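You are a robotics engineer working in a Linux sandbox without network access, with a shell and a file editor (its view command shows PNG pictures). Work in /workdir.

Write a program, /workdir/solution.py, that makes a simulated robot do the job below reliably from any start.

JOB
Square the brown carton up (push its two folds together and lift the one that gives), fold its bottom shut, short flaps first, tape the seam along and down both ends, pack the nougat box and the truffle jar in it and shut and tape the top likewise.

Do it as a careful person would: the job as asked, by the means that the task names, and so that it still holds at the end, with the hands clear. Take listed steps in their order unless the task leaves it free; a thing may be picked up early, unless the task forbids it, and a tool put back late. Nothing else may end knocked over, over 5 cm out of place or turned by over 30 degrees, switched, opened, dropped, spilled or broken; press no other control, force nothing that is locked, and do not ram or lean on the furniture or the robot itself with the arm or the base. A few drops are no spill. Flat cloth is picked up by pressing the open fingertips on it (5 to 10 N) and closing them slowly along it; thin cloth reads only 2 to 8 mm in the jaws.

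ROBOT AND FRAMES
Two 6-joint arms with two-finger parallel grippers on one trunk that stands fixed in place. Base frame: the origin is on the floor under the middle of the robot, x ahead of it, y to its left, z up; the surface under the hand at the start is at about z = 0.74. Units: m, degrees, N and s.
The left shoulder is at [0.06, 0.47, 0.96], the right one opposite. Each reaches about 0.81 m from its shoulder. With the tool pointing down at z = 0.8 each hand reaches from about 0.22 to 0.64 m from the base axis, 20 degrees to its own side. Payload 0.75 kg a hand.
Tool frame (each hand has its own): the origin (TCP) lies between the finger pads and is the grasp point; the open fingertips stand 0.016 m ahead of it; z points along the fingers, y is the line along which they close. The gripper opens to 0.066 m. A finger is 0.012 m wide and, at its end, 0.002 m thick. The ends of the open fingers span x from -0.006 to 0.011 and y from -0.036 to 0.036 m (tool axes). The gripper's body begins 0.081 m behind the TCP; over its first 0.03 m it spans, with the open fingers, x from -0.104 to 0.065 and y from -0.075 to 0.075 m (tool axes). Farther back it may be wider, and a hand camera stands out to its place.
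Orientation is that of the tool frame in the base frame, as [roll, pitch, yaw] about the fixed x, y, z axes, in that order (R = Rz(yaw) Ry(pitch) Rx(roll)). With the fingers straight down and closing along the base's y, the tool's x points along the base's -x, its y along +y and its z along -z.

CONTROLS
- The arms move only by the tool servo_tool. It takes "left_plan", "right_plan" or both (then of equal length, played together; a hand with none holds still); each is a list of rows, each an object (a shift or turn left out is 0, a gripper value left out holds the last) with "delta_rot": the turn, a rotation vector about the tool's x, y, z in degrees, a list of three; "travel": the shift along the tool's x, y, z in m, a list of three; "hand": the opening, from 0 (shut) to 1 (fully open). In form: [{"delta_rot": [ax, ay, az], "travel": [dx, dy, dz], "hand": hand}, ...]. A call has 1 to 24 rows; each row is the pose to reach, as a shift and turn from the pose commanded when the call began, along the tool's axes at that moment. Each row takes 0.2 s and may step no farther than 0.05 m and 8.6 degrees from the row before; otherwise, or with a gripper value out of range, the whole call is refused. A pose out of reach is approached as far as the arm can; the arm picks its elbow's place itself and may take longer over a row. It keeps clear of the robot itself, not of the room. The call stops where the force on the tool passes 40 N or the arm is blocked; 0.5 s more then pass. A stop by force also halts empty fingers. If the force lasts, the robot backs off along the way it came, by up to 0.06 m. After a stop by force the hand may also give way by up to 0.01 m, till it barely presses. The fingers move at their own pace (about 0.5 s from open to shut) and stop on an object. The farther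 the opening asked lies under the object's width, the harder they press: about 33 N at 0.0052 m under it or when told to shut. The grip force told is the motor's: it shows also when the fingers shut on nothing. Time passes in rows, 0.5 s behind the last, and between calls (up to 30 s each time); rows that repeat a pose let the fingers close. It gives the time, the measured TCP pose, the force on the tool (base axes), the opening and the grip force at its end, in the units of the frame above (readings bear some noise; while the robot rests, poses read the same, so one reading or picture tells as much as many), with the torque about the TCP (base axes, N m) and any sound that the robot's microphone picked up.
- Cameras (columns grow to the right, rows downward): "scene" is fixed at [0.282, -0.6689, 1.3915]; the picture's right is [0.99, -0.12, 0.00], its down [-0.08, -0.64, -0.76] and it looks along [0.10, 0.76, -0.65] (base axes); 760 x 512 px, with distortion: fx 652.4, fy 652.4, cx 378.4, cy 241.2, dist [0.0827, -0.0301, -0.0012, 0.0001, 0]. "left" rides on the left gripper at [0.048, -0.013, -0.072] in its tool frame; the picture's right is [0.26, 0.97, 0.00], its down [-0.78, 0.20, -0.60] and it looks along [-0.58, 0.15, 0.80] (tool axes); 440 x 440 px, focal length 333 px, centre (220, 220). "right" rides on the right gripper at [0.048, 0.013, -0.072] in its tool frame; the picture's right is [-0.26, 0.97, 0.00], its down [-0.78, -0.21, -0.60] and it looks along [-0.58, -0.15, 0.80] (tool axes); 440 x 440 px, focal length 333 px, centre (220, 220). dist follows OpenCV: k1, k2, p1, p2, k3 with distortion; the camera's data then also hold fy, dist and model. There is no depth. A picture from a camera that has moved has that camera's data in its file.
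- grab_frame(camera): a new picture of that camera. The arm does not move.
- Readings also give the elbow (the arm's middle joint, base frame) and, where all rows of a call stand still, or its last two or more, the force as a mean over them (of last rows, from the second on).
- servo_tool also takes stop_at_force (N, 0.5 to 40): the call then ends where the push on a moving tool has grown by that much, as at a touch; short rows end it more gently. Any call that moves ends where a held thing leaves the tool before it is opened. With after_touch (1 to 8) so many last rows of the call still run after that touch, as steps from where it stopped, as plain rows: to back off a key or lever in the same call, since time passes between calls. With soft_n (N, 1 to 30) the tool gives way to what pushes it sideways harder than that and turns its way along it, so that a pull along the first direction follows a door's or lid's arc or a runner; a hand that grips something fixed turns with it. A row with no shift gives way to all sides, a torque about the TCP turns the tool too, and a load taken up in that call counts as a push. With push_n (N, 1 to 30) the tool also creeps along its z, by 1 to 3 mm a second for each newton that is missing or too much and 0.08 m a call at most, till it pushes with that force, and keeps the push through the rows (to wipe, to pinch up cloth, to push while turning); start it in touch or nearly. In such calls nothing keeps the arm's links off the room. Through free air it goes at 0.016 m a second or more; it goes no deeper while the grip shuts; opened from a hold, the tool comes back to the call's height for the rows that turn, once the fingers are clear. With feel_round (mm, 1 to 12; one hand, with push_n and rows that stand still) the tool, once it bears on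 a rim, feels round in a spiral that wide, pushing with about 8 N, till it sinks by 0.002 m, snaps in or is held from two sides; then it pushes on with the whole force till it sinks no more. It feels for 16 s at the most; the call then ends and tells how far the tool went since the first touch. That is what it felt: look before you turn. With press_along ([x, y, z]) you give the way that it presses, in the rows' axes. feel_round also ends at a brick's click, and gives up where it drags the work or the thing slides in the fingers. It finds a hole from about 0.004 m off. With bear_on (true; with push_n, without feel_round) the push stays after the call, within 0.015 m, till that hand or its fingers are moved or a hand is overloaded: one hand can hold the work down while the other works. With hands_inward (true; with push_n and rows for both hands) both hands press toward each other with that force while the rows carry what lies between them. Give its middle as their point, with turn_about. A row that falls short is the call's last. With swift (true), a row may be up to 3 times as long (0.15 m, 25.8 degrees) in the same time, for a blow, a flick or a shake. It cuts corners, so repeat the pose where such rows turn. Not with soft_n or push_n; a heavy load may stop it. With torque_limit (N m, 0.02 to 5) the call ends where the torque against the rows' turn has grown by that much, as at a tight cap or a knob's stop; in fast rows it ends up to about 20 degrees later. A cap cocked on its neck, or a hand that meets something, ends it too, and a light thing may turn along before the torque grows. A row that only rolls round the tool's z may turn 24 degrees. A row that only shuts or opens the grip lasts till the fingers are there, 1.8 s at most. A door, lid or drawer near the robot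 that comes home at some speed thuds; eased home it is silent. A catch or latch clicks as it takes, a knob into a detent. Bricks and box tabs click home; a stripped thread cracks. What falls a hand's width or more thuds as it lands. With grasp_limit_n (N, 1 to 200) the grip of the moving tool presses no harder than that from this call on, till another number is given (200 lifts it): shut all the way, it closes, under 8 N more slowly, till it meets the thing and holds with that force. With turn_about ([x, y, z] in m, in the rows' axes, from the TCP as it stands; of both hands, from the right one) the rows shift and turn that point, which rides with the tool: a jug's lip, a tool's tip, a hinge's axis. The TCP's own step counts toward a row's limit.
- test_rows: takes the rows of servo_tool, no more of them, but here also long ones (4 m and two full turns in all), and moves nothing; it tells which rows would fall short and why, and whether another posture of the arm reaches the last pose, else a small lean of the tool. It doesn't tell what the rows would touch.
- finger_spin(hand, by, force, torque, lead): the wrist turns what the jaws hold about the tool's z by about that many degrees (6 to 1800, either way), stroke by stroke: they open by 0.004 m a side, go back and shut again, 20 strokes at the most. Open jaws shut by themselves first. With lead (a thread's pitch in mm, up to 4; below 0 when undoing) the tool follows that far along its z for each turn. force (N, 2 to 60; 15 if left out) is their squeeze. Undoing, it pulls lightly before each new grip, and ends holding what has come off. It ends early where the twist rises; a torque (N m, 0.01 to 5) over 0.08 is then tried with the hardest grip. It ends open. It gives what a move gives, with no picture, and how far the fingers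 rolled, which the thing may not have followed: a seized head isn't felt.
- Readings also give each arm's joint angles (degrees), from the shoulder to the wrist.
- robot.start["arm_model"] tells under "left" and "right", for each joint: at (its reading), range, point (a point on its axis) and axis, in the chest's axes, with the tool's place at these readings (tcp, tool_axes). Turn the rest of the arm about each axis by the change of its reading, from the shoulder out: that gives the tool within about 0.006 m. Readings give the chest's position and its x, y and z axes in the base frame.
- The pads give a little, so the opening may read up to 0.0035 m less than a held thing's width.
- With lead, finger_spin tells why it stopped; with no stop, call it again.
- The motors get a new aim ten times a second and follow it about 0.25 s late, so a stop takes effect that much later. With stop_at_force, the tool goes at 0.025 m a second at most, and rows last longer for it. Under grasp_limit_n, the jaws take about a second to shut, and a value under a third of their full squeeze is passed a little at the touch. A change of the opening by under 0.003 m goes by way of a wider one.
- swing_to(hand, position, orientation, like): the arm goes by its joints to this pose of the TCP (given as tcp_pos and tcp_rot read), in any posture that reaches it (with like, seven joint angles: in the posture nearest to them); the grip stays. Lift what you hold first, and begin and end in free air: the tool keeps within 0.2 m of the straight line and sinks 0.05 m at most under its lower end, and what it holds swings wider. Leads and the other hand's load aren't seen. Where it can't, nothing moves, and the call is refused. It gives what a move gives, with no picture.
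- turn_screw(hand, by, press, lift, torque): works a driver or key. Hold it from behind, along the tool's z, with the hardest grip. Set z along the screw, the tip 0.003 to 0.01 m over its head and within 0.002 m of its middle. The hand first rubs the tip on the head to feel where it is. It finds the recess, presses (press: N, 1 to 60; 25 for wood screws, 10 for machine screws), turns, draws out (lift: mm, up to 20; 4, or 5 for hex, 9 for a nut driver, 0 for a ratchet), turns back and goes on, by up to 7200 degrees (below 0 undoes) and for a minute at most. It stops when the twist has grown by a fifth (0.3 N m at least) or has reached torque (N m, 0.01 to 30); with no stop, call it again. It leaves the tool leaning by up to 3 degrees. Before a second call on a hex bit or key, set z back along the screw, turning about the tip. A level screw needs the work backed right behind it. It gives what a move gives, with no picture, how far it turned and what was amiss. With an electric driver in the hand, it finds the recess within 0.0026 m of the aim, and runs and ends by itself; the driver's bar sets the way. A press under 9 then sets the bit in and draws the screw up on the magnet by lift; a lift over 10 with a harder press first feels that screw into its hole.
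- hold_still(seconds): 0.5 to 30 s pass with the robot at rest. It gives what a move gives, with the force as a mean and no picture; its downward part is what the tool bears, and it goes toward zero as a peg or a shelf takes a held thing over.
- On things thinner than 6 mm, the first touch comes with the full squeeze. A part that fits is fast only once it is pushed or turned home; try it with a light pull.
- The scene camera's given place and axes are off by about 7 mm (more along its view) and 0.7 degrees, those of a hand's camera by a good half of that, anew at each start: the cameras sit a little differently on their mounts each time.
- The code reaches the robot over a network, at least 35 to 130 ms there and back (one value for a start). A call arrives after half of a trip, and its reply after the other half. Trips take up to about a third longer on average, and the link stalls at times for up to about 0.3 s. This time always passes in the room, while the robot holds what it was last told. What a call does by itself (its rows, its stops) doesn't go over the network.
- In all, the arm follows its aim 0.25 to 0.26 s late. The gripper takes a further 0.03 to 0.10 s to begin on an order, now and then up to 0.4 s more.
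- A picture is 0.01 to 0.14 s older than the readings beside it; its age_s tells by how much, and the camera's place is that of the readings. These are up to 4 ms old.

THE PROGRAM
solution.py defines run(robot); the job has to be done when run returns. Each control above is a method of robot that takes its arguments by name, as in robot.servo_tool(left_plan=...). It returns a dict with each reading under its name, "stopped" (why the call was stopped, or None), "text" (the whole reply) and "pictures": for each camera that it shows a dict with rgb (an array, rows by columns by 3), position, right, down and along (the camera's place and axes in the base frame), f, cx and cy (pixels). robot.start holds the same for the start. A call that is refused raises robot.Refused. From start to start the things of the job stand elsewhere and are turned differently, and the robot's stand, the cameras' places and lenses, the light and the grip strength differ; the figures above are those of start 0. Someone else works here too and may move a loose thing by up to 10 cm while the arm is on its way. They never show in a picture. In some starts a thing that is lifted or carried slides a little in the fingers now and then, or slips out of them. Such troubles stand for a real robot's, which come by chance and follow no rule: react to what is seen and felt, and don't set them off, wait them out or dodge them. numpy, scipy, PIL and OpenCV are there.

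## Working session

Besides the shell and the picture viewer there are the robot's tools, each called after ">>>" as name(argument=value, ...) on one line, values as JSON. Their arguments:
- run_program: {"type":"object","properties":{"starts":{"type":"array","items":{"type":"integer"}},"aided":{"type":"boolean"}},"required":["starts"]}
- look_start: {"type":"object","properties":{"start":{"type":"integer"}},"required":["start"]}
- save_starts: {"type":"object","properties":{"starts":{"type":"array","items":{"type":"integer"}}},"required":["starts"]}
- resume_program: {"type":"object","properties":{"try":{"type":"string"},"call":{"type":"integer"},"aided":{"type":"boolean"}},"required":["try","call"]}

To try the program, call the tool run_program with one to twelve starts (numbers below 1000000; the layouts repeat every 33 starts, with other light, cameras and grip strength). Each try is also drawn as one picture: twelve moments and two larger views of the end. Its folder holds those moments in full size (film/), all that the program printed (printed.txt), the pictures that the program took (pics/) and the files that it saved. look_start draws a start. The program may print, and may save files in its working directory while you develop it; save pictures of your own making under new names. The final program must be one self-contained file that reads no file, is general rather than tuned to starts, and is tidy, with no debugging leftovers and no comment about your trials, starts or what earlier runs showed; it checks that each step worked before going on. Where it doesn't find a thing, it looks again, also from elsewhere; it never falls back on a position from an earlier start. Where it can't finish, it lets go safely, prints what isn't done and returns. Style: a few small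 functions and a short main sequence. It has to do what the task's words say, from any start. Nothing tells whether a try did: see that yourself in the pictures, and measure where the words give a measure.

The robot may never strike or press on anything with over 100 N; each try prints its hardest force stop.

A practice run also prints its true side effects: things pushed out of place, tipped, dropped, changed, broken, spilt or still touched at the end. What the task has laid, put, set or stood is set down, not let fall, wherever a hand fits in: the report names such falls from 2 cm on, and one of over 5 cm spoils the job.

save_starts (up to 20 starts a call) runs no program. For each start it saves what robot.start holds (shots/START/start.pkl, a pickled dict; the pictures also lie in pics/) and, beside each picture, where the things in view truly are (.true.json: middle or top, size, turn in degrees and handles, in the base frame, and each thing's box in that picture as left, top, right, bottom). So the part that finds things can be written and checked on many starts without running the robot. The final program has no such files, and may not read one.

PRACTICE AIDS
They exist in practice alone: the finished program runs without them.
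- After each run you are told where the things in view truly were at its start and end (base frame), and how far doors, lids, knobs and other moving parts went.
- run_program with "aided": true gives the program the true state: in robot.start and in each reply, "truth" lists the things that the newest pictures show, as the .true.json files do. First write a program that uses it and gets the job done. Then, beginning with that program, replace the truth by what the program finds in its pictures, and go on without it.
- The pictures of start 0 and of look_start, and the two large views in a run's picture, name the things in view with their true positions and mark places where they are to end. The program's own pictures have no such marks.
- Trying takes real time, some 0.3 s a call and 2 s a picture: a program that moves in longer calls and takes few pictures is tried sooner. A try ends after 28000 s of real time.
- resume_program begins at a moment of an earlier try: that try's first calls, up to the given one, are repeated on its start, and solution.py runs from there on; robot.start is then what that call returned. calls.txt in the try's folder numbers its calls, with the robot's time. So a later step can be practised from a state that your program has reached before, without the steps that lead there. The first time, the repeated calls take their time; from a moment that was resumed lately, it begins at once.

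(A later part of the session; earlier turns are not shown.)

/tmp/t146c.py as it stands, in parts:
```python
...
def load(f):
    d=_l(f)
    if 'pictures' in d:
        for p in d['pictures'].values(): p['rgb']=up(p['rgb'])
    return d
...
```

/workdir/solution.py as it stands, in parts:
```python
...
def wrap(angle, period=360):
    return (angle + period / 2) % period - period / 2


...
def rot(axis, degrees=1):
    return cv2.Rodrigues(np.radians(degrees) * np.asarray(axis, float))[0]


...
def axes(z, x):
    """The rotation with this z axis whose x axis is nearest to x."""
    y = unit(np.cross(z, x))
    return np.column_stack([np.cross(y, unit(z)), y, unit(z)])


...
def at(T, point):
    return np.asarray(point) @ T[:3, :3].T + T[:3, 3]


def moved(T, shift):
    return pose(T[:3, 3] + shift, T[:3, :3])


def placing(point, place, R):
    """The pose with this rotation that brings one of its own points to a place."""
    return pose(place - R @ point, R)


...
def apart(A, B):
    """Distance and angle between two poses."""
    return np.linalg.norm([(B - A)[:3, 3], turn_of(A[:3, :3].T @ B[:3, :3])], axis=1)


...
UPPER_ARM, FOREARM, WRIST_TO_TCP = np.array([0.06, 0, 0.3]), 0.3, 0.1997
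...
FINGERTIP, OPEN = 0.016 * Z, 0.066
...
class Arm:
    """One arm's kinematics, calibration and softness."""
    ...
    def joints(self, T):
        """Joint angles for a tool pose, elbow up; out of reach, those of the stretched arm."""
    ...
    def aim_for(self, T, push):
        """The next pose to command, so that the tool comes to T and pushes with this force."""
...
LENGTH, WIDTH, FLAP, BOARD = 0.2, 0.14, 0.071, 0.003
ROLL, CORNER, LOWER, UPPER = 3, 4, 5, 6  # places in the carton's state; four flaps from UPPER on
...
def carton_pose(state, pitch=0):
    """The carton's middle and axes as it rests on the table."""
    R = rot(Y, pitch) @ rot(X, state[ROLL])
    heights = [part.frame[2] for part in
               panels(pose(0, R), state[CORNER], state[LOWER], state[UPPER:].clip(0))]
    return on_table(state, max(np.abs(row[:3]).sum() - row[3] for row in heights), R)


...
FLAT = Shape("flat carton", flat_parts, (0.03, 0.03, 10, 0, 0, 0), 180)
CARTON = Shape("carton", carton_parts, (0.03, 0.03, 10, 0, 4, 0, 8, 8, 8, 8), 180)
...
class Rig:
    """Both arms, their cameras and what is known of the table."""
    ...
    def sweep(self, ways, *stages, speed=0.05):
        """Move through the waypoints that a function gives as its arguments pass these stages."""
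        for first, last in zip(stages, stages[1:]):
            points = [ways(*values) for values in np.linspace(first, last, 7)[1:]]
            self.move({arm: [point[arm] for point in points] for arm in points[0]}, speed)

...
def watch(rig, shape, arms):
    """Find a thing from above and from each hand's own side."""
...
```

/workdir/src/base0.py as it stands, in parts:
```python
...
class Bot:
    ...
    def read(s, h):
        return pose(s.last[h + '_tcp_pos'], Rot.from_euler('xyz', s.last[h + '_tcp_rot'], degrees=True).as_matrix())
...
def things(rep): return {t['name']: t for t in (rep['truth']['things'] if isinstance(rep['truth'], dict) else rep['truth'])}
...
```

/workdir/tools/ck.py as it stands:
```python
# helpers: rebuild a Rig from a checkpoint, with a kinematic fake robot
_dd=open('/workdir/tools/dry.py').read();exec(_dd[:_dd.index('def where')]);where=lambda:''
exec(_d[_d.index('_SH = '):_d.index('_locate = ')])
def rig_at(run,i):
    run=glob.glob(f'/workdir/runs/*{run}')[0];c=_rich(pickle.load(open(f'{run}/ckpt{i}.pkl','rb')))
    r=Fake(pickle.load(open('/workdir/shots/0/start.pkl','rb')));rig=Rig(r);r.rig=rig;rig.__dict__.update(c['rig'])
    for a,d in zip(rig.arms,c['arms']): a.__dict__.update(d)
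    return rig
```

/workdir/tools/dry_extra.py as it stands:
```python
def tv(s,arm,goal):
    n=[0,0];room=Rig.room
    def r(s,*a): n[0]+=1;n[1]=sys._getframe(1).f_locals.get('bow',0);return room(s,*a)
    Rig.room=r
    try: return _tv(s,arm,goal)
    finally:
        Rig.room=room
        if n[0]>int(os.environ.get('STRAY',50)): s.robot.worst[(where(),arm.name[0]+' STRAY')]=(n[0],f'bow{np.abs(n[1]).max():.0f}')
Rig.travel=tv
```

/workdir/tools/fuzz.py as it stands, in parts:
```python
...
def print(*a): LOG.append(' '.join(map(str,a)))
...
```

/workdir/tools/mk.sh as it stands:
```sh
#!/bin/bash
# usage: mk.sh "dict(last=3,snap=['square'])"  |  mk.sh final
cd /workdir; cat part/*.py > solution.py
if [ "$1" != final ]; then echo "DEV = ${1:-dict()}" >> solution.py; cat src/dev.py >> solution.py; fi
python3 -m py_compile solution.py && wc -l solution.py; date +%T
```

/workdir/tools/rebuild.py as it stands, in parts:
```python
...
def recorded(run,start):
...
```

```bash
cd /workdir && cat tools/dry.py | head -70; grep -n "def turn_over" -A32 part/*.py | head -5
```

```text
# kinematic dry run: dry.py start...
exec(open('/workdir/tools/lib.py').read())
import json,traceback
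class Fake:
    class Refused(Exception): pass
    def __init__(s,st): s.start=st;s.rig=None;s.worst={};s.t=0
    def rep(s):
        if not s.rig: return s.start
        d={'stopped':None,'text':'','heard':'rip, rip, rip, snap'}
        for a in s.rig.arms:
            f=sys._getframe();g=a.opening
            while f:
                if f.f_code.co_name=='close_on' and g==0 and f.f_locals['arm'] is a: g=GRIPS[f.f_locals['shape']].width
                if f.f_code.co_name=='lead' and g==0: g=.002
                f=f.f_back
            if a.held and g==0: g=GRIPS[a.held[0]].width
            d.update({a.name+'_tcp_pos':a.goal[:3,3],a.name+'_tcp_rot':Rotation.from_matrix(a.goal[:3,:3]).as_euler('xyz',degrees=True),a.name+'_finger_gap':g,a.name+'_joint angles':0})
        return d
    def swing_to(s,**k): return s.rep()
    def hold_still(s,seconds): s.t+=seconds;return s.rep()
    def servo_tool(s,**k):
        for n,rows in k.items():
            P=[np.eye(4)]+[pose(r['travel'],rot(r['delta_rot'])) for r in rows];m=np.max([apart(a,b)/[.05,8.6] for a,b in zip(P,P[1:])])
            if m>.97: print('  ROW',where(),n,round(m,2))
        s.t+=len(rows)*.2+.6;return s.rep()
def where():
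    f=sys._getframe(2);st=[]
    while f and f.f_code.co_name not in('attempt','<module>'): st.append(f.f_code.co_name);f=f.f_back
    return '>'.join(x for x in st[::-1] if x not in('move','mv','sweep','send','tv'))
_mv=Rig.move;_tv=Rig.travel
def mv(s,paths,*a,**k):
    for arm,p in paths.items():
        P=[arm.goal]+[w[0] if isinstance(w,tuple) else w for w in p];e=arm.ease(P);key=(where(),arm.name[0])
        if e<LIM and 'travel' not in key[0]:
            q=np.array([arm.joints(T) for T in P]);j=np.minimum(q-USEFUL_RANGE[:,0],USEFUL_RANGE[:,1]-q).min(0).argmin()
            s.robot.worst[key]=min(s.robot.worst.get(key,(99,)),(round(e),f'q{j}'))
        B=np.vstack([arm.balls(T) for T in P]);d=(distances(B[:,:3],s.furniture[1:2])-B[:,3]).min()
        if d<.005: k2=(where(),arm.name[0]+' PLATE');s.robot.worst[k2]=min(s.robot.worst.get(k2,(99,)),(round(d*1000),'mm'))
    return _mv(s,paths,*a,**k)
Rig.move=mv;Rig.look=lambda s,arms:[None]*len(arms);LIM=float(os.environ.get('LIM',5))
def find(rig,shape,arms,*a,**k): return rig.things[shape]
def glance(*a): pass
def shows_tape(v,p,a): return np.ones(len(p),bool)
def grip_seen(rig,*a): return np.array([-.193,.034,0,0,float(os.environ.get("DROOP",50)),0])
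def locate(v,shape,g,*a): return g,1
if os.path.exists('/workdir/tools/dry_extra.py'): exec(open('/workdir/tools/dry_extra.py').read())
EDGE=dict(enumerate([.18,.21,.24,.1,.17,.22,.27,.28,.26,.27,.32,.21,.27,.23,.26,.27,.27,.21,.22,.33,.22,.21,.23,.31,.23,.25,.26,.27,.22,.18,.25,.18,.21]))
for i in map(int,sys.argv[1:]):
    st=pickle.load(open(f'/workdir/shots/{i}/start.pkl','rb'));T={}
    for f in glob.glob(f'/workdir/shots/{i}/pics/*.true.json'): T.update(_things({'truth':json.load(open(f))}))
    r=Fake(st);rig=Rig(r);r.rig=rig;C=true_carton(T)[0];j=T['truffle jar'];n=T['nougat box'];g=T.get('red tape gun',dict(centre=[.5,j['centre'][1]-.17,0],yaw=5))
    rig.things={FLAT:np.r_[C[:2,3],heading(C[:3,0]),0,0,0],JAR:np.r_[j['centre'][:2],np.zeros(len(JAR.spread)-2)],NOUGAT:np.r_[n['centre'][:2],n['yaw'],np.zeros(len(NOUGAT.spread)-3)],GUN:np.r_[(g['centre']+rot(Z,g['yaw'])@[.1425,-.0515,0])[:2],g['yaw']]}
    is_table=lambda rig,p:(p[:,0]>EDGE[i])&((p[:,0]<max(EDGE[i]+.34,C[0,3]+.14))|(np.abs(p[:,1])>.25))&(np.abs(p[:,1])<.62)
    choose_site(rig)
    if 'SITE' in os.environ: rig.site=np.array(eval(os.environ['SITE']))
    for a in rig.arms: rig.travel(a,a.home)
    for name,step,*args in STEPS[1:]:
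        try: step(rig,*args)
        except Trouble as e: print('  TROUBLE',name,e,[f'{f.name}:{f.lineno}' for f in traceback.extract_tb(e.__traceback__)][1:]);break
    print(i,rig.site,'t=%d'%r.t,'; '.join(f'{k[0]} {k[1]} {v[0]} {v[1]}' for k,v in r.worst.items()))
part/8_carton.py:164:def turn_over(rig):
part/8_carton.py-165-    """Hold the taped carton between both hands by its long walls and turn it upside down."""
part/8_carton.py-166-    state = watch(rig, CARTON, rig.arms)
part/8_carton.py-167-    state[UPPER:] = 90
part/8_carton.py-168-
```

```bash
cd /workdir && cat > tools/to2.py <<'E'
import sys,pickle
exec(open('/workdir/solution.py').read())
np.set_printoptions(precision=1,suppress=True,linewidth=160)
offs,site=pickle.load(open('/workdir/to210.pkl','rb'))
arms=[Arm('left',1),Arm('right',-1)]
for a,o in zip(arms,offs): a.offsets=o
def ways(state,share,rise,off,force):
    place = state[:2] + share * (site - state[:2])
    turn = np.interp(share, [0, 0.3, 0.7, 1], [state[2], -15, -15, -25])
    T = moved(carton_pose(np.r_[place, turn, state[ROLL:]], -180 * share), rise * Z)
    result = {}
    for arm in arms:
        out = arm.side * Y
        R = rot(out, -20) @ axes(-out, Z) @ rot(Y, -25 * T[2, 2])
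        result[arm] = (T @ placing(FINGERTIP, (WIDTH / 2 + BOARD + off) * out, R), T[:3, :3] @ out * -force)
    return result
for st in ([.391,-.019,-28.65],[.415,-.016,-44.4]):
    state=np.r_[st,0,90,0,90,90,90,90.]
    for a in arms:
        a.lead=a.joints(ways(state,0,.06,.04,0)[a][0]);a.lag=np.zeros(6)
    print(st)
    for args in [(0,.06,.04,0),(0,0,0,0),(0,0,0,6)]+[(s,.015,0,6) for s in np.linspace(0,1,19)]+[(1,0,0,6),(1,0,.03,0),(1,.06,.05,0)]:
        w=ways(state,*args);o=''
        for a in arms:
            aim=a.aim_for(*w[a]);o+=f' {a.joints(w[a][0])} d={np.linalg.norm(at(w[a][0],-WRIST_TO_TCP*Z)-a.shoulder):.3f} aim{a.joints(aim)[[1,2,4]]}'
        print(np.round(args,3).tolist(),o)
E
OMP_NUM_THREADS=1 python3 tools/to2.py
```

```text
[0.391, -0.019, -28.65]
[0.0, 0.06, 0.04, 0.0]  [-24.2  38.8  81.  -71.4  74.8 -41.8] d=0.497 aim[37.6 80.3 76.3] [ 38.2   6.5 138.  129.3  39.3  51.2] d=0.272 aim[  5.7 137.6  38.7]
[0, 0, 0, 0]  [-28.9  45.2  82.1 -76.   69.  -35.4] d=0.494 aim[44.8 81.9 70.3] [ 41.1  22.3 130.9 140.   44.3  40.3] d=0.305 aim[ 22.  130.2  43.9]
[0, 0, 0, 6]  [-28.9  45.2  82.1 -76.   69.  -35.4] d=0.494 aim[44.7 81.9 71. ] [ 41.1  22.3 130.9 140.   44.3  40.3] d=0.305 aim[ 21.1 129.5  44.2]
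[0.0, 0.015, 0.0, 6.0]  [-28.9  43.4  82.2 -75.3  69.4 -37.1] d=0.494 aim[41.3 81.9 71.4] [ 41.1  19.4 130.9 138.   42.2  43. ] d=0.305 aim[ 17.7 129.8  41.7]
[0.056, 0.015, 0.0, 6.0]  [-29.1  38.5  90.3 -82.3  64.8 -23.5] d=0.468 aim[36.5 90.  66.4] [ 41.9  16.  131.1 138.6  38.   34.2] d=0.304 aim[ 14.4 130.6  37.5]
[0.111, 0.015, 0.0, 6.0]  [-29.5  35.4  96.8 -90.5  62.4  -8.6] d=0.445 aim[33.5 96.5 64. ] [ 42.5  14.1 131.6 141.6  36.7  22.4] d=0.301 aim[ 12.5 131.2  36.3]
[0.167, 0.015, 0.0, 6.0]  [-29.8  34.1 101.7 -98.8  62.4   6.9] d=0.427 aim[ 32.1 101.4  64. ] [ 42.6  13.9 132.5 145.5  38.8   8.9] d=0.297 aim[ 12.3 132.1  38.7]
[0.222, 0.015, 0.0, 6.0]  [ -30.    34.2  105.  -105.9   64.6   21.9] d=0.414 aim[ 33.5 104.7  66.6] [ 42.   15.1 133.4 148.   43.8  -4.2] d=0.293 aim[ 14.9 133.   43.7]
[0.278, 0.015, 0.0, 6.0]  [ -30.2   35.8  106.8 -110.8   68.2   35.9] d=0.408 aim[ 35.4 106.5  70.1] [ 40.5  18.2 133.7 147.9  51.4 -16.1] d=0.292 aim[ 17.9 133.3  51.2]
[0.333, 0.015, 0.0, 6.0]  [ -29.7   39.1  105.3 -111.3   72.8   47.3] d=0.413 aim[ 38.7 104.3  74.7] [ 39.4  22.6 133.8 148.2  59.9 -28.3] d=0.292 aim[ 22.3 133.4  59.7]
[0.389, 0.015, 0.0, 6.0]  [ -28.9   43.3  101.4 -108.7   77.2   56.8] d=0.428 aim[ 42.9 100.4  79.1] [ 38.2  28.1 133.  147.4  68.3 -40.2] d=0.295 aim[ 27.7 131.9  68.1]
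[0.444, 0.015, 0.0, 6.0]  [ -28.3   47.7   96.6 -104.8   80.5   65.6] d=0.446 aim[47.3 95.7 82.3] [ 36.5  34.1 130.8 144.   75.5 -51.3] d=0.305 aim[ 33.8 129.8  75.2]
[0.5, 0.015, 0.0, 6.0]  [ -27.8   51.8   91.5 -100.3   82.4   73.9] d=0.464 aim[51.4 90.5 84.2] [ 34.4  40.1 127.4 138.7  80.6 -61.8] d=0.321 aim[ 39.7 126.5  80.3]
[0.556, 0.015, 0.0, 6.0]  [-27.5  51.2  88.4 -95.3  82.7  79.7] d=0.474 aim[49.1 87.5 84.5] [ 32.3  39.8 125.4 132.2  80.8 -69.2] d=0.329 aim[ 38.  124.5  80.4]
[0.611, 0.015, 0.0, 6.0]  [-27.5  50.2  86.2 -90.5  82.   85.9] d=0.481 aim[48.1 85.2 83.3] [ 30.5  39.3 123.3 125.7  79.6 -75.9] d=0.339 aim[ 37.5 122.3  78.9]
[0.667, 0.015, 0.0, 6.0]  [-27.7  48.9  85.2 -86.2  80.1  92.7] d=0.484 aim[46.8 84.1 81.5] [ 29.2  38.5 121.3 119.6  77.4 -82.3] d=0.348 aim[ 36.7 120.2  76.7]
[0.722, 0.015, 0.0, 6.0]  [-28.1  47.8  84.4 -82.3  77.7  99.8] d=0.487 aim[45.6 83.3 79.1] [ 28.8  37.3 120.4 115.6  74.2 -89.2] d=0.352 aim[ 35.5 119.3  73.4]
[0.778, 0.015, 0.0, 6.0]  [-28.5  47.2  83.5 -78.7  75.3 107.5] d=0.490 aim[45.1 82.4 76.7] [ 29.5  35.6 121.3 114.8  69.7 -97.4] d=0.348 aim[ 33.7 120.9  69. ]
[0.833, 0.015, 0.0, 6.0]  [-29.   46.7  83.9 -76.9  72.2 116.7] d=0.488 aim[44.5 83.6 73.6] [  30.8   33.9  122.8  116.1   64.6 -106.5] d=0.341 aim[ 32.  122.4  64. ]
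[0.889, 0.015, 0.0, 6.0]  [-29.5  46.4  85.4 -77.   68.7 127.7] d=0.484 aim[44.3 85.1 70.2] [  32.9   32.7  124.9  120.2   59.4 -117.3] d=0.332 aim[ 30.8 124.5  58.8]
[0.944, 0.015, 0.0, 6.0]  [-29.8  47.   87.3 -79.3  65.6 140.5] d=0.477 aim[46.5 87.  67.1] [  35.8   32.2  127.2  127.8   55.  -130.3] d=0.321 aim[ 30.3 126.8  54.5]
[1.0, 0.015, 0.0, 6.0]  [-30.   48.6  88.8 -83.3  63.7 154.8] d=0.472 aim[48.2 88.6 65.4] [  39.5   33.1  129.4  139.1   52.7 -145.7] d=0.312 aim[ 32.6 129.   52.2]
[1, 0, 0, 6]  [-30.   50.7  88.1 -84.   63.6 156.4] d=0.475 aim[50.3 87.2 65.2] [  39.5   36.1  128.6  140.2   54.4 -147.5] d=0.315 aim[ 35.6 127.4  54.3]
[1.0, 0.0, 0.03, 0.0]  [-26.3  50.5  88.6 -81.5  65.9 157. ] d=0.473 aim[48.6 88.4 67.7] [  36.8   34.8  134.3  139.1   58.1 -150.3] d=0.289 aim[ 33.2 134.1  57.8]
[1.0, 0.06, 0.05, 0.0]  [-23.8  42.2  90.6 -77.3  68.8 150.7] d=0.467 aim[40.2 90.4 70.5] [  34.7   20.3  140.3  132.8   52.4 -142.7] d=0.261 aim[ 18.8 140.2  51.6]
[0.415, -0.016, -44.4]
[0.0, 0.06, 0.04, 0.0]  [-24.   67.8  24.2 -65.9  99.6 -61.7] d=0.602 aim[ 66.4  23.5 101. ] [ 52.7   6.3 138.3 176.5  31.2  24.1] d=0.270 aim[  5.5 137.8  30.7]
[0, 0, 0, 0]  [-27.6  66.   39.5 -65.4  90.7 -50.9] d=0.588 aim[63.6 39.3 92. ] [ 51.8  22.4 130.6 175.8  39.7  23.9] d=0.306 aim[ 22.1 129.9  39.3]
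[0, 0, 0, 6]  [-27.6  66.   39.5 -65.4  90.7 -50.9] d=0.588 aim[64.  39.3 92.6] [ 51.8  22.4 130.6 175.8  39.7  23.9] d=0.306 aim[ 21.1 129.1  39.6]
[0.0, 0.015, 0.0, 6.0]  [-27.6  64.5  39.6 -65.5  91.3 -52.1] d=0.588 aim[62.1 39.4 93.1] [ 51.8  19.6 130.6 175.6  36.9  24.3] d=0.306 aim[ 17.8 129.5  36.4]
[0.056, 0.015, 0.0, 6.0]  [-27.   52.5  62.2 -71.   80.5 -34.6] d=0.547 aim[50.3 62.  82. ] [ 50.1  16.3 130.6 170.8  32.9  16.5] d=0.306 aim[ 14.6 129.1  32.4]
[0.111, 0.015, 0.0, 6.0]  [-26.9  45.4  76.8 -79.2  73.3 -18.3] d=0.510 aim[43.2 76.6 74.8] [ 48.5  14.6 130.8 166.2  32.4   8.5] d=0.305 aim[ 13.  130.3  32. ]
[0.167, 0.015, 0.0, 6.0]  [-27.1  40.9  87.7 -88.8  69.1  -1.4] d=0.476 aim[38.9 87.5 70.7] [ 46.4  14.5 131.3 161.2  35.6   0.5] d=0.303 aim[ 12.9 130.8  35.5]
[0.222, 0.015, 0.0, 6.0]  [-27.6  38.6  95.8 -98.6  67.9  15.7] d=0.448 aim[36.6 95.6 69.5] [ 43.5  16.1 131.7 155.1  41.7  -7.4] d=0.301 aim[ 15.8 131.2  41.6]
[0.278, 0.015, 0.0, 6.0]  [ -28.4   38.   101.7 -107.3   69.    32.5] d=0.427 aim[ 36.1 101.5  71. ] [ 39.7  19.5 131.1 147.7  50.1 -15.3] d=0.304 aim[ 19.2 129.8  50. ]
[0.333, 0.015, 0.0, 6.0]  [ -28.4   40.5  101.9 -109.6   72.9   45.2] d=0.426 aim[ 40.1 101.6  74.8] [ 37.7  23.9 130.8 145.8  58.8 -26.6] d=0.305 aim[ 23.6 129.6  58.6]
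[0.389, 0.015, 0.0, 6.0]  [ -27.8   44.6   98.2 -107.3   77.3   54.8] d=0.440 aim[44.3 97.2 79.2] [ 36.8  29.  130.3 145.5  67.1 -38.7] d=0.308 aim[ 28.7 129.1  66.8]
[0.444, 0.015, 0.0, 6.0]  [ -27.3   48.9   93.6 -103.7   80.6   63.7] d=0.456 aim[48.5 92.6 82.4] [ 35.3  34.8 128.3 142.4  74.3 -49.8] d=0.317 aim[ 34.4 127.3  74. ]
[0.5, 0.015, 0.0, 6.0]  [-26.9  53.   88.6 -99.4  82.6  72.1] d=0.473 aim[52.5 87.6 84.4] [ 33.4  40.6 125.1 137.5  79.4 -60.4] d=0.331 aim[ 40.2 124.2  79.1]
[0.556, 0.015, 0.0, 6.0]  [-26.8  52.3  85.8 -94.5  83.1  78.1] d=0.483 aim[50.2 84.8 84.8] [ 31.5  40.4 123.3 131.2  79.9 -67.8] d=0.339 aim[ 38.5 122.3  79.5]
[0.611, 0.015, 0.0, 6.0]  [-26.8  51.3  83.8 -89.8  82.4  84.5] d=0.489 aim[49.1 82.8 83.8] [ 29.9  39.8 121.4 124.8  79.  -74.7] d=0.347 aim[ 38.  120.4  78.3]
[0.667, 0.015, 0.0, 6.0]  [-27.1  49.8  83.1 -85.7  80.6  91.5] d=0.491 aim[47.7 82.  81.9] [ 28.7  39.1 119.6 118.9  77.  -81.1] d=0.355 aim[ 37.2 118.5  76.3]
[0.722, 0.015, 0.0, 6.0]  [-27.6  48.6  82.6 -81.8  78.2  98.9] d=0.492 aim[46.4 81.6 79.6] [ 28.4  37.8 119.  115.   73.9 -88.2] d=0.358 aim[ 35.9 117.9  73.2]
[0.778, 0.015, 0.0, 6.0]  [-28.2  47.8  82.  -78.3  75.8 106.8] d=0.494 aim[45.7 81.  77.2] [ 29.1  36.  120.1 114.2  69.5 -96.6] d=0.353 aim[ 34.1 119.8  68.8]
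[0.833, 0.015, 0.0, 6.0]  [-28.8  47.1  82.9 -76.5  72.5 116.2] d=0.492 aim[45.  82.6 74. ] [  30.5   34.2  122.   115.6   64.5 -105.9] d=0.345 aim[ 32.3 121.6  63.8]
[0.889, 0.015, 0.0, 6.0]  [-29.3  46.8  84.7 -76.8  68.9 127.4] d=0.486 aim[44.6 84.5 70.4] [  32.7   32.8  124.4  119.8   59.3 -116.9] d=0.334 aim[ 31.  124.   58.7]
[0.944, 0.015, 0.0, 6.0]  [-29.7  47.1  87.  -79.1  65.7 140.3] d=0.479 aim[46.7 86.7 67.2] [  35.7   32.3  127.   127.6   54.9 -130.1] d=0.323 aim[ 30.4 126.5  54.4]
[1.0, 0.015, 0.0, 6.0]  [-30.   48.6  88.8 -83.3  63.7 154.8] d=0.472 aim[48.2 88.6 65.4] [  39.5   33.1  129.4  139.1   52.7 -145.7] d=0.312 aim[ 32.6 129.   52.2]
[1, 0, 0, 6]  [-30.   50.7  88.1 -84.   63.6 156.4] d=0.475 aim[50.3 87.2 65.2] [  39.5   36.1  128.6  140.2   54.4 -147.5] d=0.315 aim[ 35.6 127.4  54.3]
[1.0, 0.0, 0.03, 0.0]  [-26.3  50.5  88.6 -81.5  65.9 157. ] d=0.473 aim[48.6 88.4 67.7] [  36.8   34.8  134.3  139.1   58.1 -150.3] d=0.289 aim[ 33.2 134.1  57.8]
[1.0, 0.06, 0.05, 0.0]  [-23.8  42.2  90.6 -77.3  68.8 150.7] d=0.467 aim[40.2 90.4 70.5] [  34.7   20.3  140.3  132.8   52.4 -142.7] d=0.261 aim[ 18.8 140.2  51.6]
```

```bash
cd /workdir && sed -n 470,520p runs/091_start210/calls.txt | tr '\n' ';'; echo; ls runs/091_start210/film; cp final_v7.py solution.py && cat >> solution.py <<'E'


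def run(robot):
    np.set_printoptions(precision=3, suppress=True)
    print(robot.start["text"])
    Rig.relax = lambda s: None
    rig = Rig(robot)
    rig.site = np.array([0.38, -0.02])
    rig.left.offsets = np.array([-0.395, 0.034, 0.257, -0.048, -1.376, 0.887])
    rig.right.offsets = np.array([-0.029, 0.083, 0.158, -1.735, 0.774, -1.389])
    state = np.r_[.391, -.019, -28.65, 0, 90.14, 0, 90, 90, 90, 90.]

    def ways(share, rise, off, force):
        place = state[:2] + share * (rig.site - state[:2])
        turn = np.interp(share, [0, 0.3, 0.7, 1], [state[2], -15, -15, -25])
        T = moved(carton_pose(np.r_[place, turn, state[ROLL:]], -180 * share), rise * Z)
        result = {}
        for arm in rig.arms:
            out = arm.side * Y
            R = rot(out, -20) @ axes(-out, Z) @ rot(Y, -25 * T[2, 2])
            result[arm] = (T @ placing(FINGERTIP, (WIDTH / 2 + BOARD + off) * out, R),
                           T[:3, :3] @ out * -force)
        return result
    for arm in rig.arms:
        arm.opening = 0.046
        arm.lead, arm.lag = arm.joints(ways(0, 0, 0, 6)[arm][0]), np.zeros(6)
        for a in ((0, 0, 0, 6), (0, 0.015, 0, 6)):
            arm.aim = arm.aim_for(*ways(*a)[arm])
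        print(arm.name, apart(arm.aim, arm.read), arm.joints(arm.aim), arm.joints(arm.read))
    st = robot.servo_tool

    def spy(**k):
        print("TEST", robot.test_rows(**k)["text"])
        r = st(**k)
        print("REPLY", len(k["left_plan"]), r["text"])
        return r
    robot.servo_tool = spy
    try:
        rig.sweep(ways, *[(share, 0.015, 0, 6) for share in np.linspace(0, 1, 4)[:2]], speed=0.1)
    except Trouble as e:
        print(e)
E
```

```text
470 1043.8 s servo_tool;471 1046.8 s servo_tool;472 1047.9 s hold_still;473 1048.0 s grab_frame;474 1048.3 s grab_frame;475 1050.0 s servo_tool;476 1053.0 s servo_tool;477 1054.9 s servo_tool;478 1056.7 s servo_tool;479 1058.7 s servo_tool;480 1059.6 s servo_tool;481 1060.5 s swing_to;482 1061.3 s swing_to;483 1062.2 s swing_to;484 1063.0 s swing_to;485 1064.0 s servo_tool;486 1066.0 s servo_tool;487 1067.1 s servo_tool;488 1069.1 s servo_tool;489 1073.8 s servo_tool;490 1079.3 s servo_tool;491 1082.6 s servo_tool;492 1087.6 s servo_tool;493 1092.7 s servo_tool;494 1093.7 s servo_tool;495 1094.8 s hold_still;496 1094.9 s grab_frame;497 1095.0 s grab_frame;498 1109.3 s servo_tool;499 1111.1 s servo_tool;500 1116.6 s servo_tool;501 1122.1 s servo_tool;502 1125.2 s servo_tool;503 1126.3 s hold_still;504 1126.4 s grab_frame;505 1126.5 s grab_frame;506 1128.2 s servo_tool;507 1129.2 s servo_tool;508 1130.1 s swing_to;509 1131.0 s swing_to;510 1131.8 s swing_to;511 1132.6 s swing_to;512 1134.0 s servo_tool;513 1134.9 s servo_tool;514 1135.9 s servo_tool;515 1137.9 s servo_tool;516 1142.6 s servo_tool;517 1148.3 s servo_tool;518 1151.4 s servo_tool;519 1156.5 s servo_tool;520 1161.5 s servo_tool;
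00_0s.png
01_37s.png
02_88s.png
03_129s.png
04_190s.png
05_304s.png
06_492s.png
07_678s.png
08_837s.png
09_984s.png
10_1217s.png
11_1360s.png
```

>>> resume_program(try="091_start210", call=448)

```text
start 210: the program ran to its end; ended at 981 s after 2 calls; force stops 0; side effects: order is still touched; order back is still touched; picture: runs/092_start210/film.png
truly, at the start (base frame, m): brown carton middle [0.445, -0.009, 0.742], turned -93.0 degrees; nougat box middle [0.356, 0.296, 0.757], turned -23.0 degrees; brown carton inside top [0.4, -0.006, 0.813], turned -93.0 degrees; truffle jar middle [0.439, -0.283, 0.776], turned 128.0 degrees; brown carton back bottom flap middle [0.35, -0.143, 0.751], turned to 0.0 degrees (shut 90.0, open 0.0); brown carton back wall middle [0.437, -0.148, 0.751], turned to 178.0 degrees (shut 90.0, open 0.0); brown carton front bottom flap middle [0.358, -0.004, 0.742], turned to 0.0 degrees (shut 90.0, open 0.0); brown carton left bottom flap middle [0.364, 0.026, 0.748], turned to 0.0 degrees (shut 90.0, open 0.0); brown carton back top flap middle [0.523, -0.153, 0.751], turned to 0.0 degrees (shut 90.0, open 0.0); brown carton left wall middle [0.446, 0.021, 0.748], turned to 2.0 degrees (shut 90.0, open 0.0); brown carton front top flap middle [0.531, -0.014, 0.742], turned to 0.0 degrees (shut 90.0, open 0.0); brown carton left top flap middle [0.529, 0.017, 0.748], turned to 0.0 degrees (shut 90.0, open 0.0)
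truly, at the end (base frame, m): brown carton middle [0.369, -0.084, 0.904], turned -14.0 degrees; nougat box middle [0.354, 0.393, 0.757], turned 180.0 degrees; truffle jar middle [0.392, -0.567, 0.776], turned -7.0 degrees; brown carton back wall middle [0.405, 0.055, 0.903], turned to 90.2 degrees (shut 90.0, open 0.0); brown carton front bottom flap middle [0.336, -0.039, 0.929], turned to 90.3 degrees (shut 90.0, open 0.0); brown carton back bottom flap middle [0.354, 0.031, 0.929], turned to 90.3 degrees (shut 90.0, open 0.0); brown carton front top flap middle [0.441, -0.103, 0.86], turned to 0.3 degrees (shut 90.0, open 0.0); brown carton back top flap middle [0.477, 0.035, 0.86], turned to 1.1 degrees (shut 90.0, open 0.0); brown carton left bottom flap middle [0.316, 0.003, 0.87], turned to 89.9 degrees (shut 90.0, open 0.0); brown carton right bottom flap middle [0.38, -0.013, 0.984], turned to 89.9 degrees (shut 90.0, open 0.0); brown carton left wall middle [0.337, -0.002, 0.815], turned to 89.8 degrees (shut 90.0, open 0.0); brown carton right wall middle [0.437, -0.027, 0.991], turned to 89.8 degrees (shut 90.0, open 0.0); brown carton left top flap middle [0.406, -0.021, 0.774], turned to 0.0 degrees (shut 90.0, open 0.0); brown carton right top flap middle [0.506, -0.046, 0.95], turned to -0.0 degrees (shut 90.0, open 0.0); leaflet middle [0.808, 0.072, 0.873], turned -96.0 degrees; red tape gun middle [0.548, -0.47, 0.769], turned -20.0 degrees
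truly, parts that move: brown carton back bottom flap turns from 90 (shut) to 0 (open) degrees: 0 at the start, -13.3 to 90.4 on the way, 90.3 at the end; brown carton back wall turns from 90 (shut) to 0 (open) degrees: 178 at the start, 45 to 178 on the way, 90.2 at the end; brown carton front bottom flap turns from 90 (shut) to 0 (open) degrees: 0 at the start, -1.4 to 90.4 on the way, 90.3 at the end; brown carton left bottom flap turns from 90 (shut) to 0 (open) degrees: 0 at the start, 0 to 138.5 on the way, 89.9 at the end; brown carton back top flap turns from 90 (shut) to 0 (open) degrees: 0 at the start, 0 to 3 on the way, 1.1 at the end; brown carton left wall turns from 90 (shut) to 0 (open) degrees: 2 at the start, 2 to 135 on the way, 89.8 at the end; brown carton front top flap turns from 90 (shut) to 0 (open) degrees: 0 at the start, -2.6 to 3.5 on the way, 0.3 at the end; brown carton left top flap turns from 90 (shut) to 0 (open) degrees: 0 at the start, 0 to 0 on the way, 0 at the end
t: 977.9
left_tcp_pos: [0.4354, 0.0686, 0.882]
left_tcp_rot: [-139.3, -59.5, -154.3]
left_contact_force: [13.9, 1.8, -7.7]
left_wrist_torque: [0.02, -0.15, 0.18]
left_finger_gap: 0.0455
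left_gripper_force: 0.1
left_joint angles: [27.5, 43.7, 0.0, 82.6, 75.7, 70.6, 36.8]
left_elbow: [0.2818, 0.354, 1.136]
right_tcp_pos: [0.3586, -0.1009, 0.8829]
right_tcp_rot: [-137.1, -57.1, 20.9]
right_contact_force: [-3.0, -7.3, -7.5]
right_wrist_torque: [0.28, -0.05, 0.14]
right_finger_gap: 0.0458
right_gripper_force: 0.1
right_joint angles: [40.5, 19.5, 0.0, 130.7, 139.3, 41.7, 44.4]
right_elbow: [0.179, -0.3678, 1.223]
left joints allow a turn about the tool's z of: [210.0, -130.0]
right joints allow a turn about the tool's z of: [130.0, -220.0]
chest position: [-0.0, -0.0001, 0.96]
chest axes: [[1.0, 0.0, 0.0], [0.0, 1.0, 0.0], [0.0, 0.0, 1.0]]
left [0.044 4.252] [-31.158  41.309  81.731 -75.736  71.365 -38.15 ] [-27.528  43.547  82.674 -75.702  70.531 -36.872]
right [0.022 2.625] [ 41.61   17.749 129.822 139.931  41.664  44.651] [ 40.477  19.478 130.774 139.17   41.739  44.476]
TEST every row is in reach
REPLY 12 t: 981.0
left_tcp_pos: [0.4106, 0.0727, 0.9065]
left_tcp_rot: [-90.8, -10.5, 178.0]
left_contact_force: [-4.9, 10.7, 3.2]
left_wrist_torque: [0.26, -0.02, 0.07]
left_finger_gap: 0.0455
left_gripper_force: 0.0
left_joint angles: [28.9, 39.3, 0.0, 105.5, 112.0, 74.3, -47.2]
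left_elbow: [0.2667, 0.3559, 1.154]
right_tcp_pos: [0.3694, -0.109, 0.9046]
right_tcp_rot: [105.9, -50.3, 142.7]
right_contact_force: [-4.0, -8.4, 4.2]
right_wrist_torque: [-0.14, 0.08, 0.09]
right_finger_gap: 0.0458
right_gripper_force: 0.1
right_joint angles: [38.8, 22.6, 0.0, 133.6, 149.4, 59.0, -26.5]
right_elbow: [0.193, -0.3629, 1.2139]
left joints allow a turn about the tool's z of: [120.0, -220.0]
right joints allow a turn about the tool's z of: [200.0, -140.0]
chest position: [-0.0, -0.0001, 0.96]
chest axes: [[1.0, 0.0, 0.0], [0.0, 1.0, 0.0], [0.0, 0.0, 1.0]]
```

```bash
cd /workdir && cp final_v7.py solution.py && cat > tools/to.py <<'E'
import sys
sys.argv=sys.argv[:1]
exec(open('/workdir/tools/rebuild.py').read())
rig,view=recorded('091_start210',210)
print('flat carton state after calibration',rig.things[FLAT])
E
OMP_NUM_THREADS=1 python3 tools/to.py; python3 tools/proof.py $(cd runs; ls -d 091_* | grep -v 210) && cp view/a.jpg view/proof091.jpg; cat tools/proof.py; cat tools/inside.py
```

```text
flat carton state after calibration [  0.441  -0.082 266.111   0.      0.      0.   ]
091_start157 [441, 720] 756
091_start158 [434, 712] 746
091_start159 [439, 743] 779
091_start160 [459, 737] 772
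091_start161 [439, 718] 752
091_start162 [441, 781] 817
091_start163 [462, 747] 783
091_start164 [439, 750] 784
091_start165 [438, 718] 754
091_start166 [435, 713] 747
091_start255 [474, 750] 783
# usage: proof.py RUN...   one row per run: end views of both tapes, the packed carton, the last film frame
import sys,glob,os,re,cv2,numpy as np
sys.path.insert(0,'/workdir/tools')
from mont import mont
ims=[]
for run in sys.argv[1:]:
    fs=sorted(glob.glob(f'/workdir/runs/{run}/pics/*.png'),key=lambda f:int(os.path.basename(f).split('_')[0]))
    ns=[int(os.path.basename(f).split('_')[0]) for f in fs]
    quads=[i for i in range(3,len(fs)-5) if ns[i+3]-ns[i]<=5]
    print(run,[ns[i] for i in quads],ns[-1])
    pick=[]
    for i in (quads[0],quads[-1]): pick+=[fs[i+4],fs[i+5]]
    for f in pick:
        im=cv2.imread(f);cv2.putText(im,run[-8:]+' '+os.path.basename(f),(3,18),0,0.6,(0,255,255),2);ims.append(im)
mont(ims,'/workdir/view/a.jpg',8,0.5)
import sys,glob,os,re,cv2,numpy as np
sys.path.insert(0,'/workdir/tools')
from mont import mont
ims=[];back=[int(x) for x in sys.argv[1].split(',')]
for run in sys.argv[2:]:
    fs=sorted(glob.glob(f'/workdir/runs/{run}/pics/*.png'),key=lambda f:int(os.path.basename(f).split('_')[0]))
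    ns=[int(os.path.basename(f).split('_')[0]) for f in fs]
    quads=[i for i in range(3,len(fs)-5) if ns[i+3]-ns[i]<=5]
    for f in [fs[quads[-1]-b] for b in back]:
        im=cv2.imread(f);cv2.putText(im,run[-8:]+' '+os.path.basename(f),(3,18),0,0.6,(0,255,255),2);ims.append(im)
mont(ims,'/workdir/view/a.jpg',6,0.6)
```

View /workdir/view/proof091.jpg

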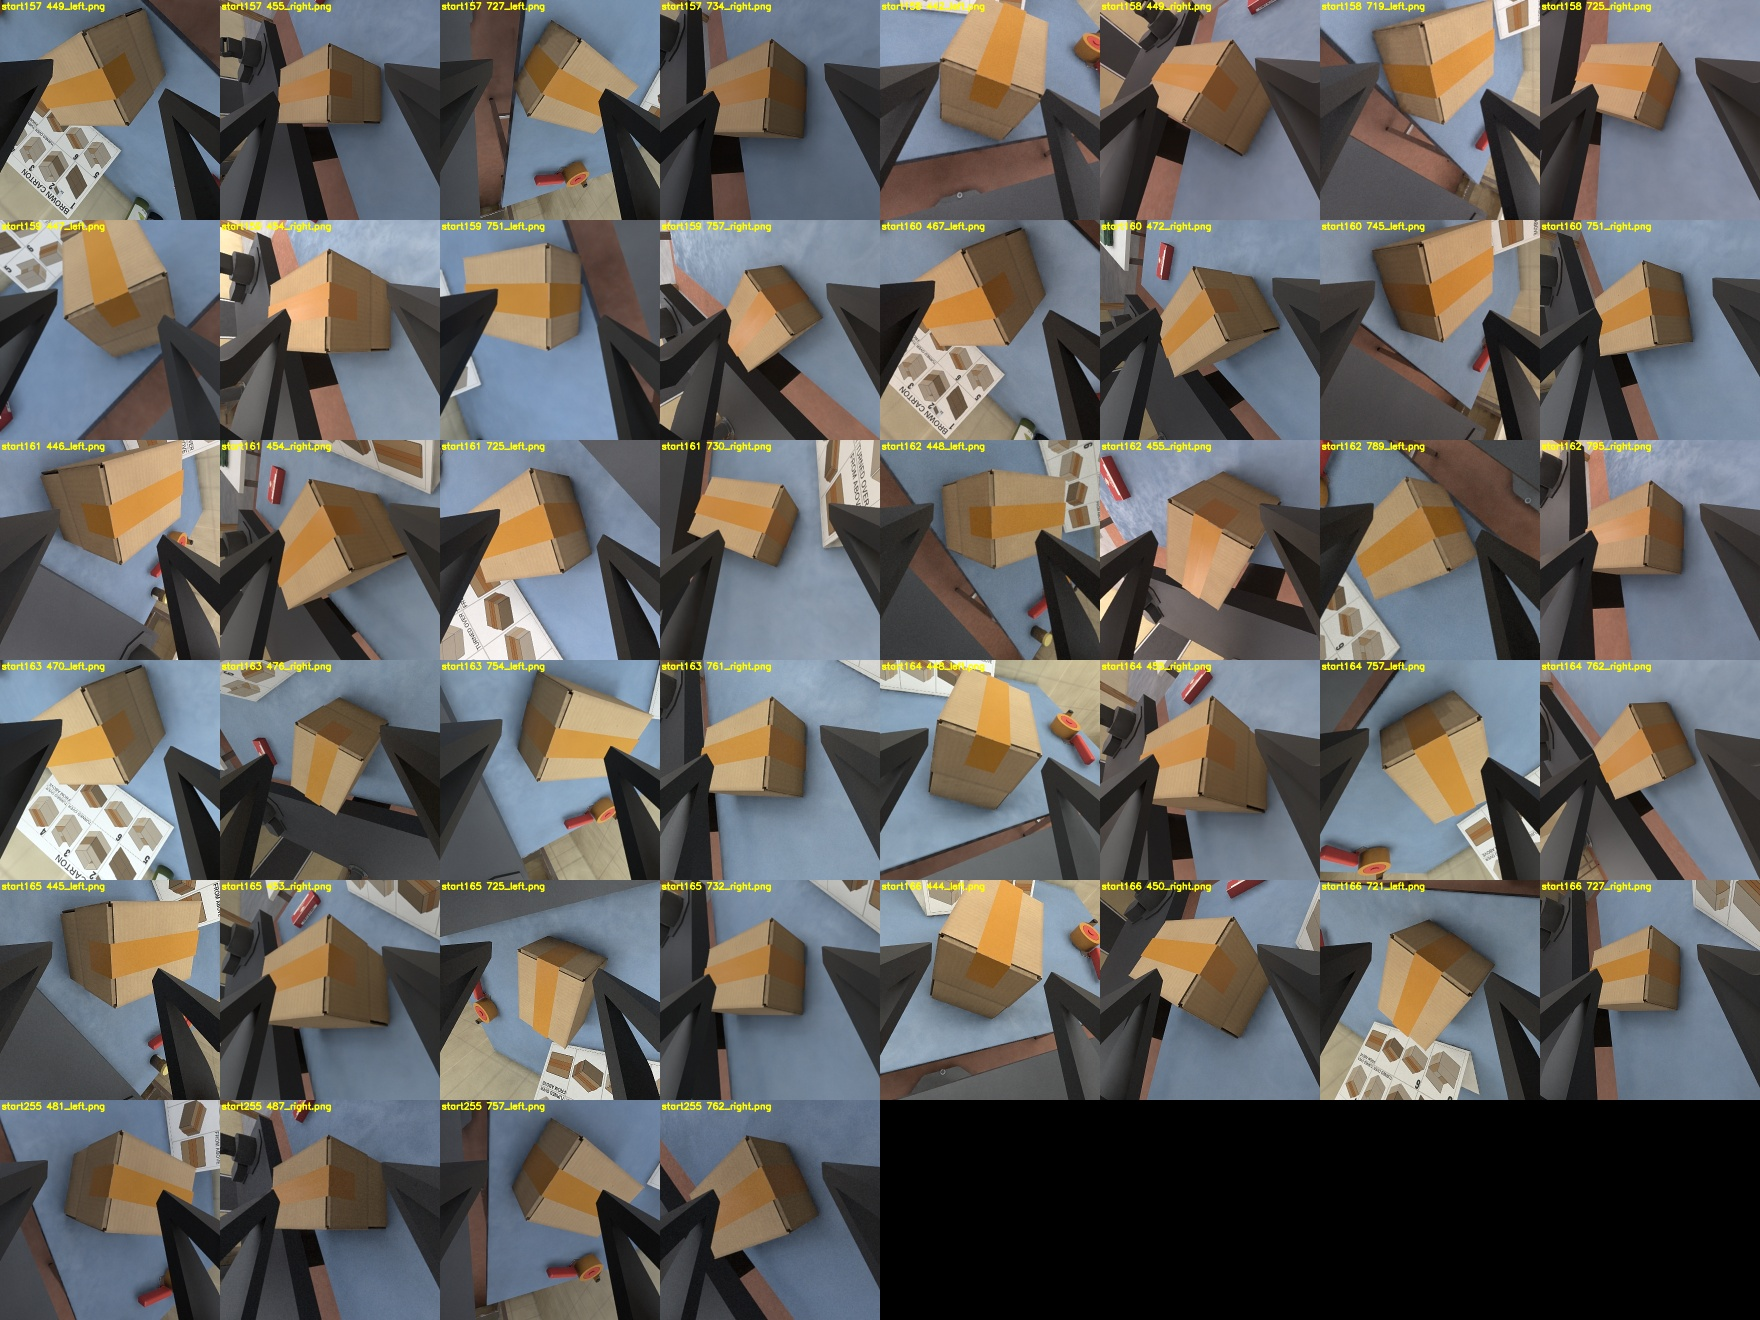

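```bash
cd /workdir && python3 - <<'E'
import re
p='part/8_carton.py';s=open(p).read()
old='''    state = watch(rig, CARTON, rig.arms)
    state[UPPER:] = 90

    def ways(share, rise, off, force):'''
new='''    state = watch(rig, CARTON, rig.arms)
    state[2], state[UPPER:] = wrap(state[2], 180), 90

    def ways(share, rise, off, force):'''
assert s.count(old)==1;open(p,'w').write(s.replace(old,new))
E
tools/mk.sh final; diff solution.py final_v7.py; grep -n "\[2\]" solution.py | grep -v "wrist\|eye\|M\[\|frames\|same\|T\[2" ; cat tools/fuzz.py; python3 tools/inside.py 21,20 $(cd runs; ls -d 091_* | grep -v 210)
```

```text
1577 solution.py
06:27:42
1231c1231
<     state[2], state[UPPER:] = wrap(state[2], 180), 90
---
>     state[UPPER:] = 90
422:        parts = shape.parts(np.r_[0, 0, guess[2] + turn, guess[3:]])
424:        spot = view.on_level(patch.mean(0), middle[2]) - middle
425:        trial = np.r_[spot[:2], guess[2] + turn, guess[3:]]
469:    return pose([state[0], state[1], TABLE + height], rot(Z, state[2]) @ R)
505:    heights = [part.frame[2] for part in
825:    flat[2] += max((0, 180), key=lambda turn: slot_contrast(views, flat[:3] + turn * Z))
987:    rig.things[GUN] = state + rot(Z, state[2]) @ [0, -0.176, -21.4]
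1036:    place = np.r_[spot[:2], carton[2] + arm.side * turn, 2 * BOARD]
1038:    grip = rig.choose((arm, [on_table(state) @ grip], grip) for grip in grips)[2]
1047:    x, y, _ = rot(Z, -carton[2]) @ (state[:3] - carton[:3])
1090:    return {arm: at(arm.tool(), FINGERTIP)[2] - TABLE for arm in rig.arms}
1099:        edges[arm] = rig.choose((arm, [T for T, _ in way], way) for way in options)[2]
1115:        miss = np.r_[rig.site - state[:2], np.clip(wrap(-90 - state[2]), -50, 50), 0, 0, 0]
1116:        if np.linalg.norm(miss[:2]) < 0.025 and abs(miss[2]) < 5:
1170:    goal = np.r_[rig.site, state[2] + wrap(heading_to - state[2], 180), 0, state[CORNER:]]
1209:    goal = np.r_[rig.site, state[2] + wrap(-90 - state[2], 180), 0, 90, state[LOWER:]]
1216:                for arm, wall in zip(rig.arms, pair[::1 if sin(goal[2]) > 0 else -1])}
1231:    state[2], state[UPPER:] = wrap(state[2], 180), 90
1235:        turn = np.interp(share, [0, 0.3, 0.7, 1], [state[2], -15, -15, -25])
1550:            set_down(rig, arm, arm.held[1], on_table(arm.held[1]) @ arm.held[2])
# kinematic fuzz of the recovery logic: fuzz.py seed0 n
import sys
A=sys.argv[1:];sys.argv=sys.argv[:1]
_dd=open('/workdir/tools/dry.py').read();exec(_dd[:_dd.index('def where')]);exec(_dd[_dd.index('EDGE='):_dd.index('for i in map')])
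import builtins
def stack():
    f=sys._getframe(1);st=[]
    while f and f.f_code.co_name not in('attempt','<module>'): st.append(f.f_code.co_name);f=f.f_back
    return st[::-1]
def where(): return '>'.join(x for x in stack() if x not in('move','sweep','send','snd','where','works','stack'))
TRUE=np.array([[-175,175],[-104,70],[12,178],[-175,175],[1,126],[-175,175]])
class F2(Fake):
    text='';slip=None
    def rep(s):
        d=Fake.rep(s)
        if s.rig:
            d['text']=s.text;s.text=''
            for a in s.rig.arms:
                d[a.name+'_joint angles']=[0]*7
                if s.slip is a: d[a.name+'_finger_gap']=0;s.slip=None
        return d
_send=Rig.send
def snd(s,rows):
    for arm,aims in rows.items():
        q=np.array([arm.joints(T) for T in aims]);m=np.minimum(q-TRUE[:,0],TRUE[:,1]-q)
        if m.min()<-0.5 and len(aims)>1: s.robot.text='out of reach';LOG.append(f'REACH {where()} {arm.name} q{m.min(0).argmin()} {m.min():.0f}')
        if arm.held and 'lift' in stack() and budget['slip']>0 and rng.random()<.25:
            budget['slip']-=1;sh,st,grip=arm.held;s.robot.slip=arm;W[sh]=st+np.r_[rng.normal(0,.012,2),rng.normal(0,15),np.zeros(len(st)-3)]
    if os.environ.get('STOP') and 'back_off' not in stack() and 'works' in stack() and rng.random()<float(os.environ['STOP']): _send(s,rows);LOG.append('moved: stop in '+where());s.relax();raise Trouble('no longer')
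    return _send(s,rows)
Rig.send=snd
class V(View):
    def __init__(s,arm): s.arm=arm;s.focal=333;s.centre=np.array([220,220]);s.camera=arm.goal@arm.mount
Rig.look=lambda s,arms:[V(a) for a in arms]
_let=let_go
def let_go(rig,arm,shape,place,height): W[shape]=place.copy();return _let(rig,arm,shape,place,height)
def locate(views,shape,g,*a):
    if shape not in W: return g.copy(),1
    ok=any(np.all(np.abs(v.pixels(p.frame[:3,3])-220)<200) for v in views for p in shape.parts(W[shape]))
    return (W[shape].copy(),1) if ok else (g,0)
def with_best_flaps(v,s): return s
_re=recheck
def recheck(rig,shape,arms,*a):
    if shape in MOVABLE and budget['move']>0 and rng.random()<.35:
        for _ in range(100):
            st=W[shape].copy();st[:2]+=(rot(Z,rng.uniform(0,360))@X)[:2]*rng.uniform(.07,.1);st[2]+=rng.uniform(-25,25)
            P=np.vstack([at(p.frame,[X+Y,X-Y,Y-X,-X-Y,0*X]) for p in shape.parts(st)]);P[:,2]=TABLE+.01
            if is_table(rig,P).all() and distances(P,rig.parts(but=shape)).min()>.02: W[shape]=st;budget['move']-=1;LOG.append(f'moved {shape.name} to {_i(st[:2],1000)} {st[2]:.0f}');break
    return _re(rig,shape,arms,*a)
_mv=Rig.move
def mv(s,paths,*a,**k):
    if 'close_on'==sys._getframe(1).f_code.co_name:
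        sh=sys._getframe(1).f_locals['shape']
        for arm,p in paths.items():
            B=np.vstack([arm.balls(T) for T in p]);d=(distances(B[:,:3],s.parts(but=sh)+s.furniture[1:])-B[:,3]).min()
            if d<0: LOG.append(f'TOUCH {where()} {sh.name} {d*1000:.0f}')
    return _mv(s,paths,*a,**k)
Rig.move=mv
def glance(*a): pass
def shows_tape(v,p,a): return np.ones(len(p),bool)
def grip_seen(rig,*a):
    st=np.array([-.193,.034,0,0,DROOP,0]);carry(rig.right,GUN,rig.right.held[1],moved(gun_grip(st),0.029*Z));return st
def print(*a): LOG.append(' '.join(map(str,a)))
MOVABLE=(JAR,NOUGAT)+((GUN,) if os.environ.get('GUN') else ())
for seed in range(int(A[0]),int(A[0])+int(A[1])):
    rng=np.random.default_rng(seed);i=seed%33;LOG=[];budget=dict(slip=2,move=1);DROOP=rng.uniform(35,55)
    st=pickle.load(open(f'/workdir/shots/{i}/start.pkl','rb'));T={}
    for f in glob.glob(f'/workdir/shots/{i}/pics/*.true.json'): T.update(_things({'truth':json.load(open(f))}))
    r=F2(st);W={};rig=Rig(r);r.rig=rig;rig.dice=np.random.default_rng(seed);C=true_carton(T)[0];j=T['truffle jar'];n=T['nougat box'];g=T.get('red tape gun',dict(centre=[.5,j['centre'][1]-.17,0],yaw=5))
    rig.things={FLAT:np.r_[C[:2,3],heading(C[:3,0]),0,0,0],JAR:np.r_[j['centre'][:2],0,0],NOUGAT:np.r_[n['centre'][:2],n['yaw'],0],GUN:np.r_[(g['centre']+rot(Z,g['yaw'])@[.1425,-.0515,0])[:2],g['yaw']]}
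    W={k:rig.things[k].copy() for k in (JAR,NOUGAT,GUN)}
    is_table=lambda rig,p:(p[:,0]>EDGE[i])&((p[:,0]<max(EDGE[i]+.34,C[0,3]+.14))|(np.abs(p[:,1])>.25))&(np.abs(p[:,1])<.68)
    choose_site(rig)
    for a in rig.arms: rig.travel(a,a.home)
    fail=next((name for name,step in STEPS[1:] if not attempt(rig,name,step)),None)
    odd=[l for l in LOG if not ('slipped' in l or 'no longer' in l)]
    if fail or any(not l.startswith('moved') for l in odd): builtins.print(seed,'FAIL '+fail if fail else 'ok',list(dict.fromkeys([l for l,m in zip(odd,odd[1:]+['' if fail else 'moved']) if not(l.startswith('moved') and m.startswith('moved'))])),flush=True)
builtins.print('end',A)
```

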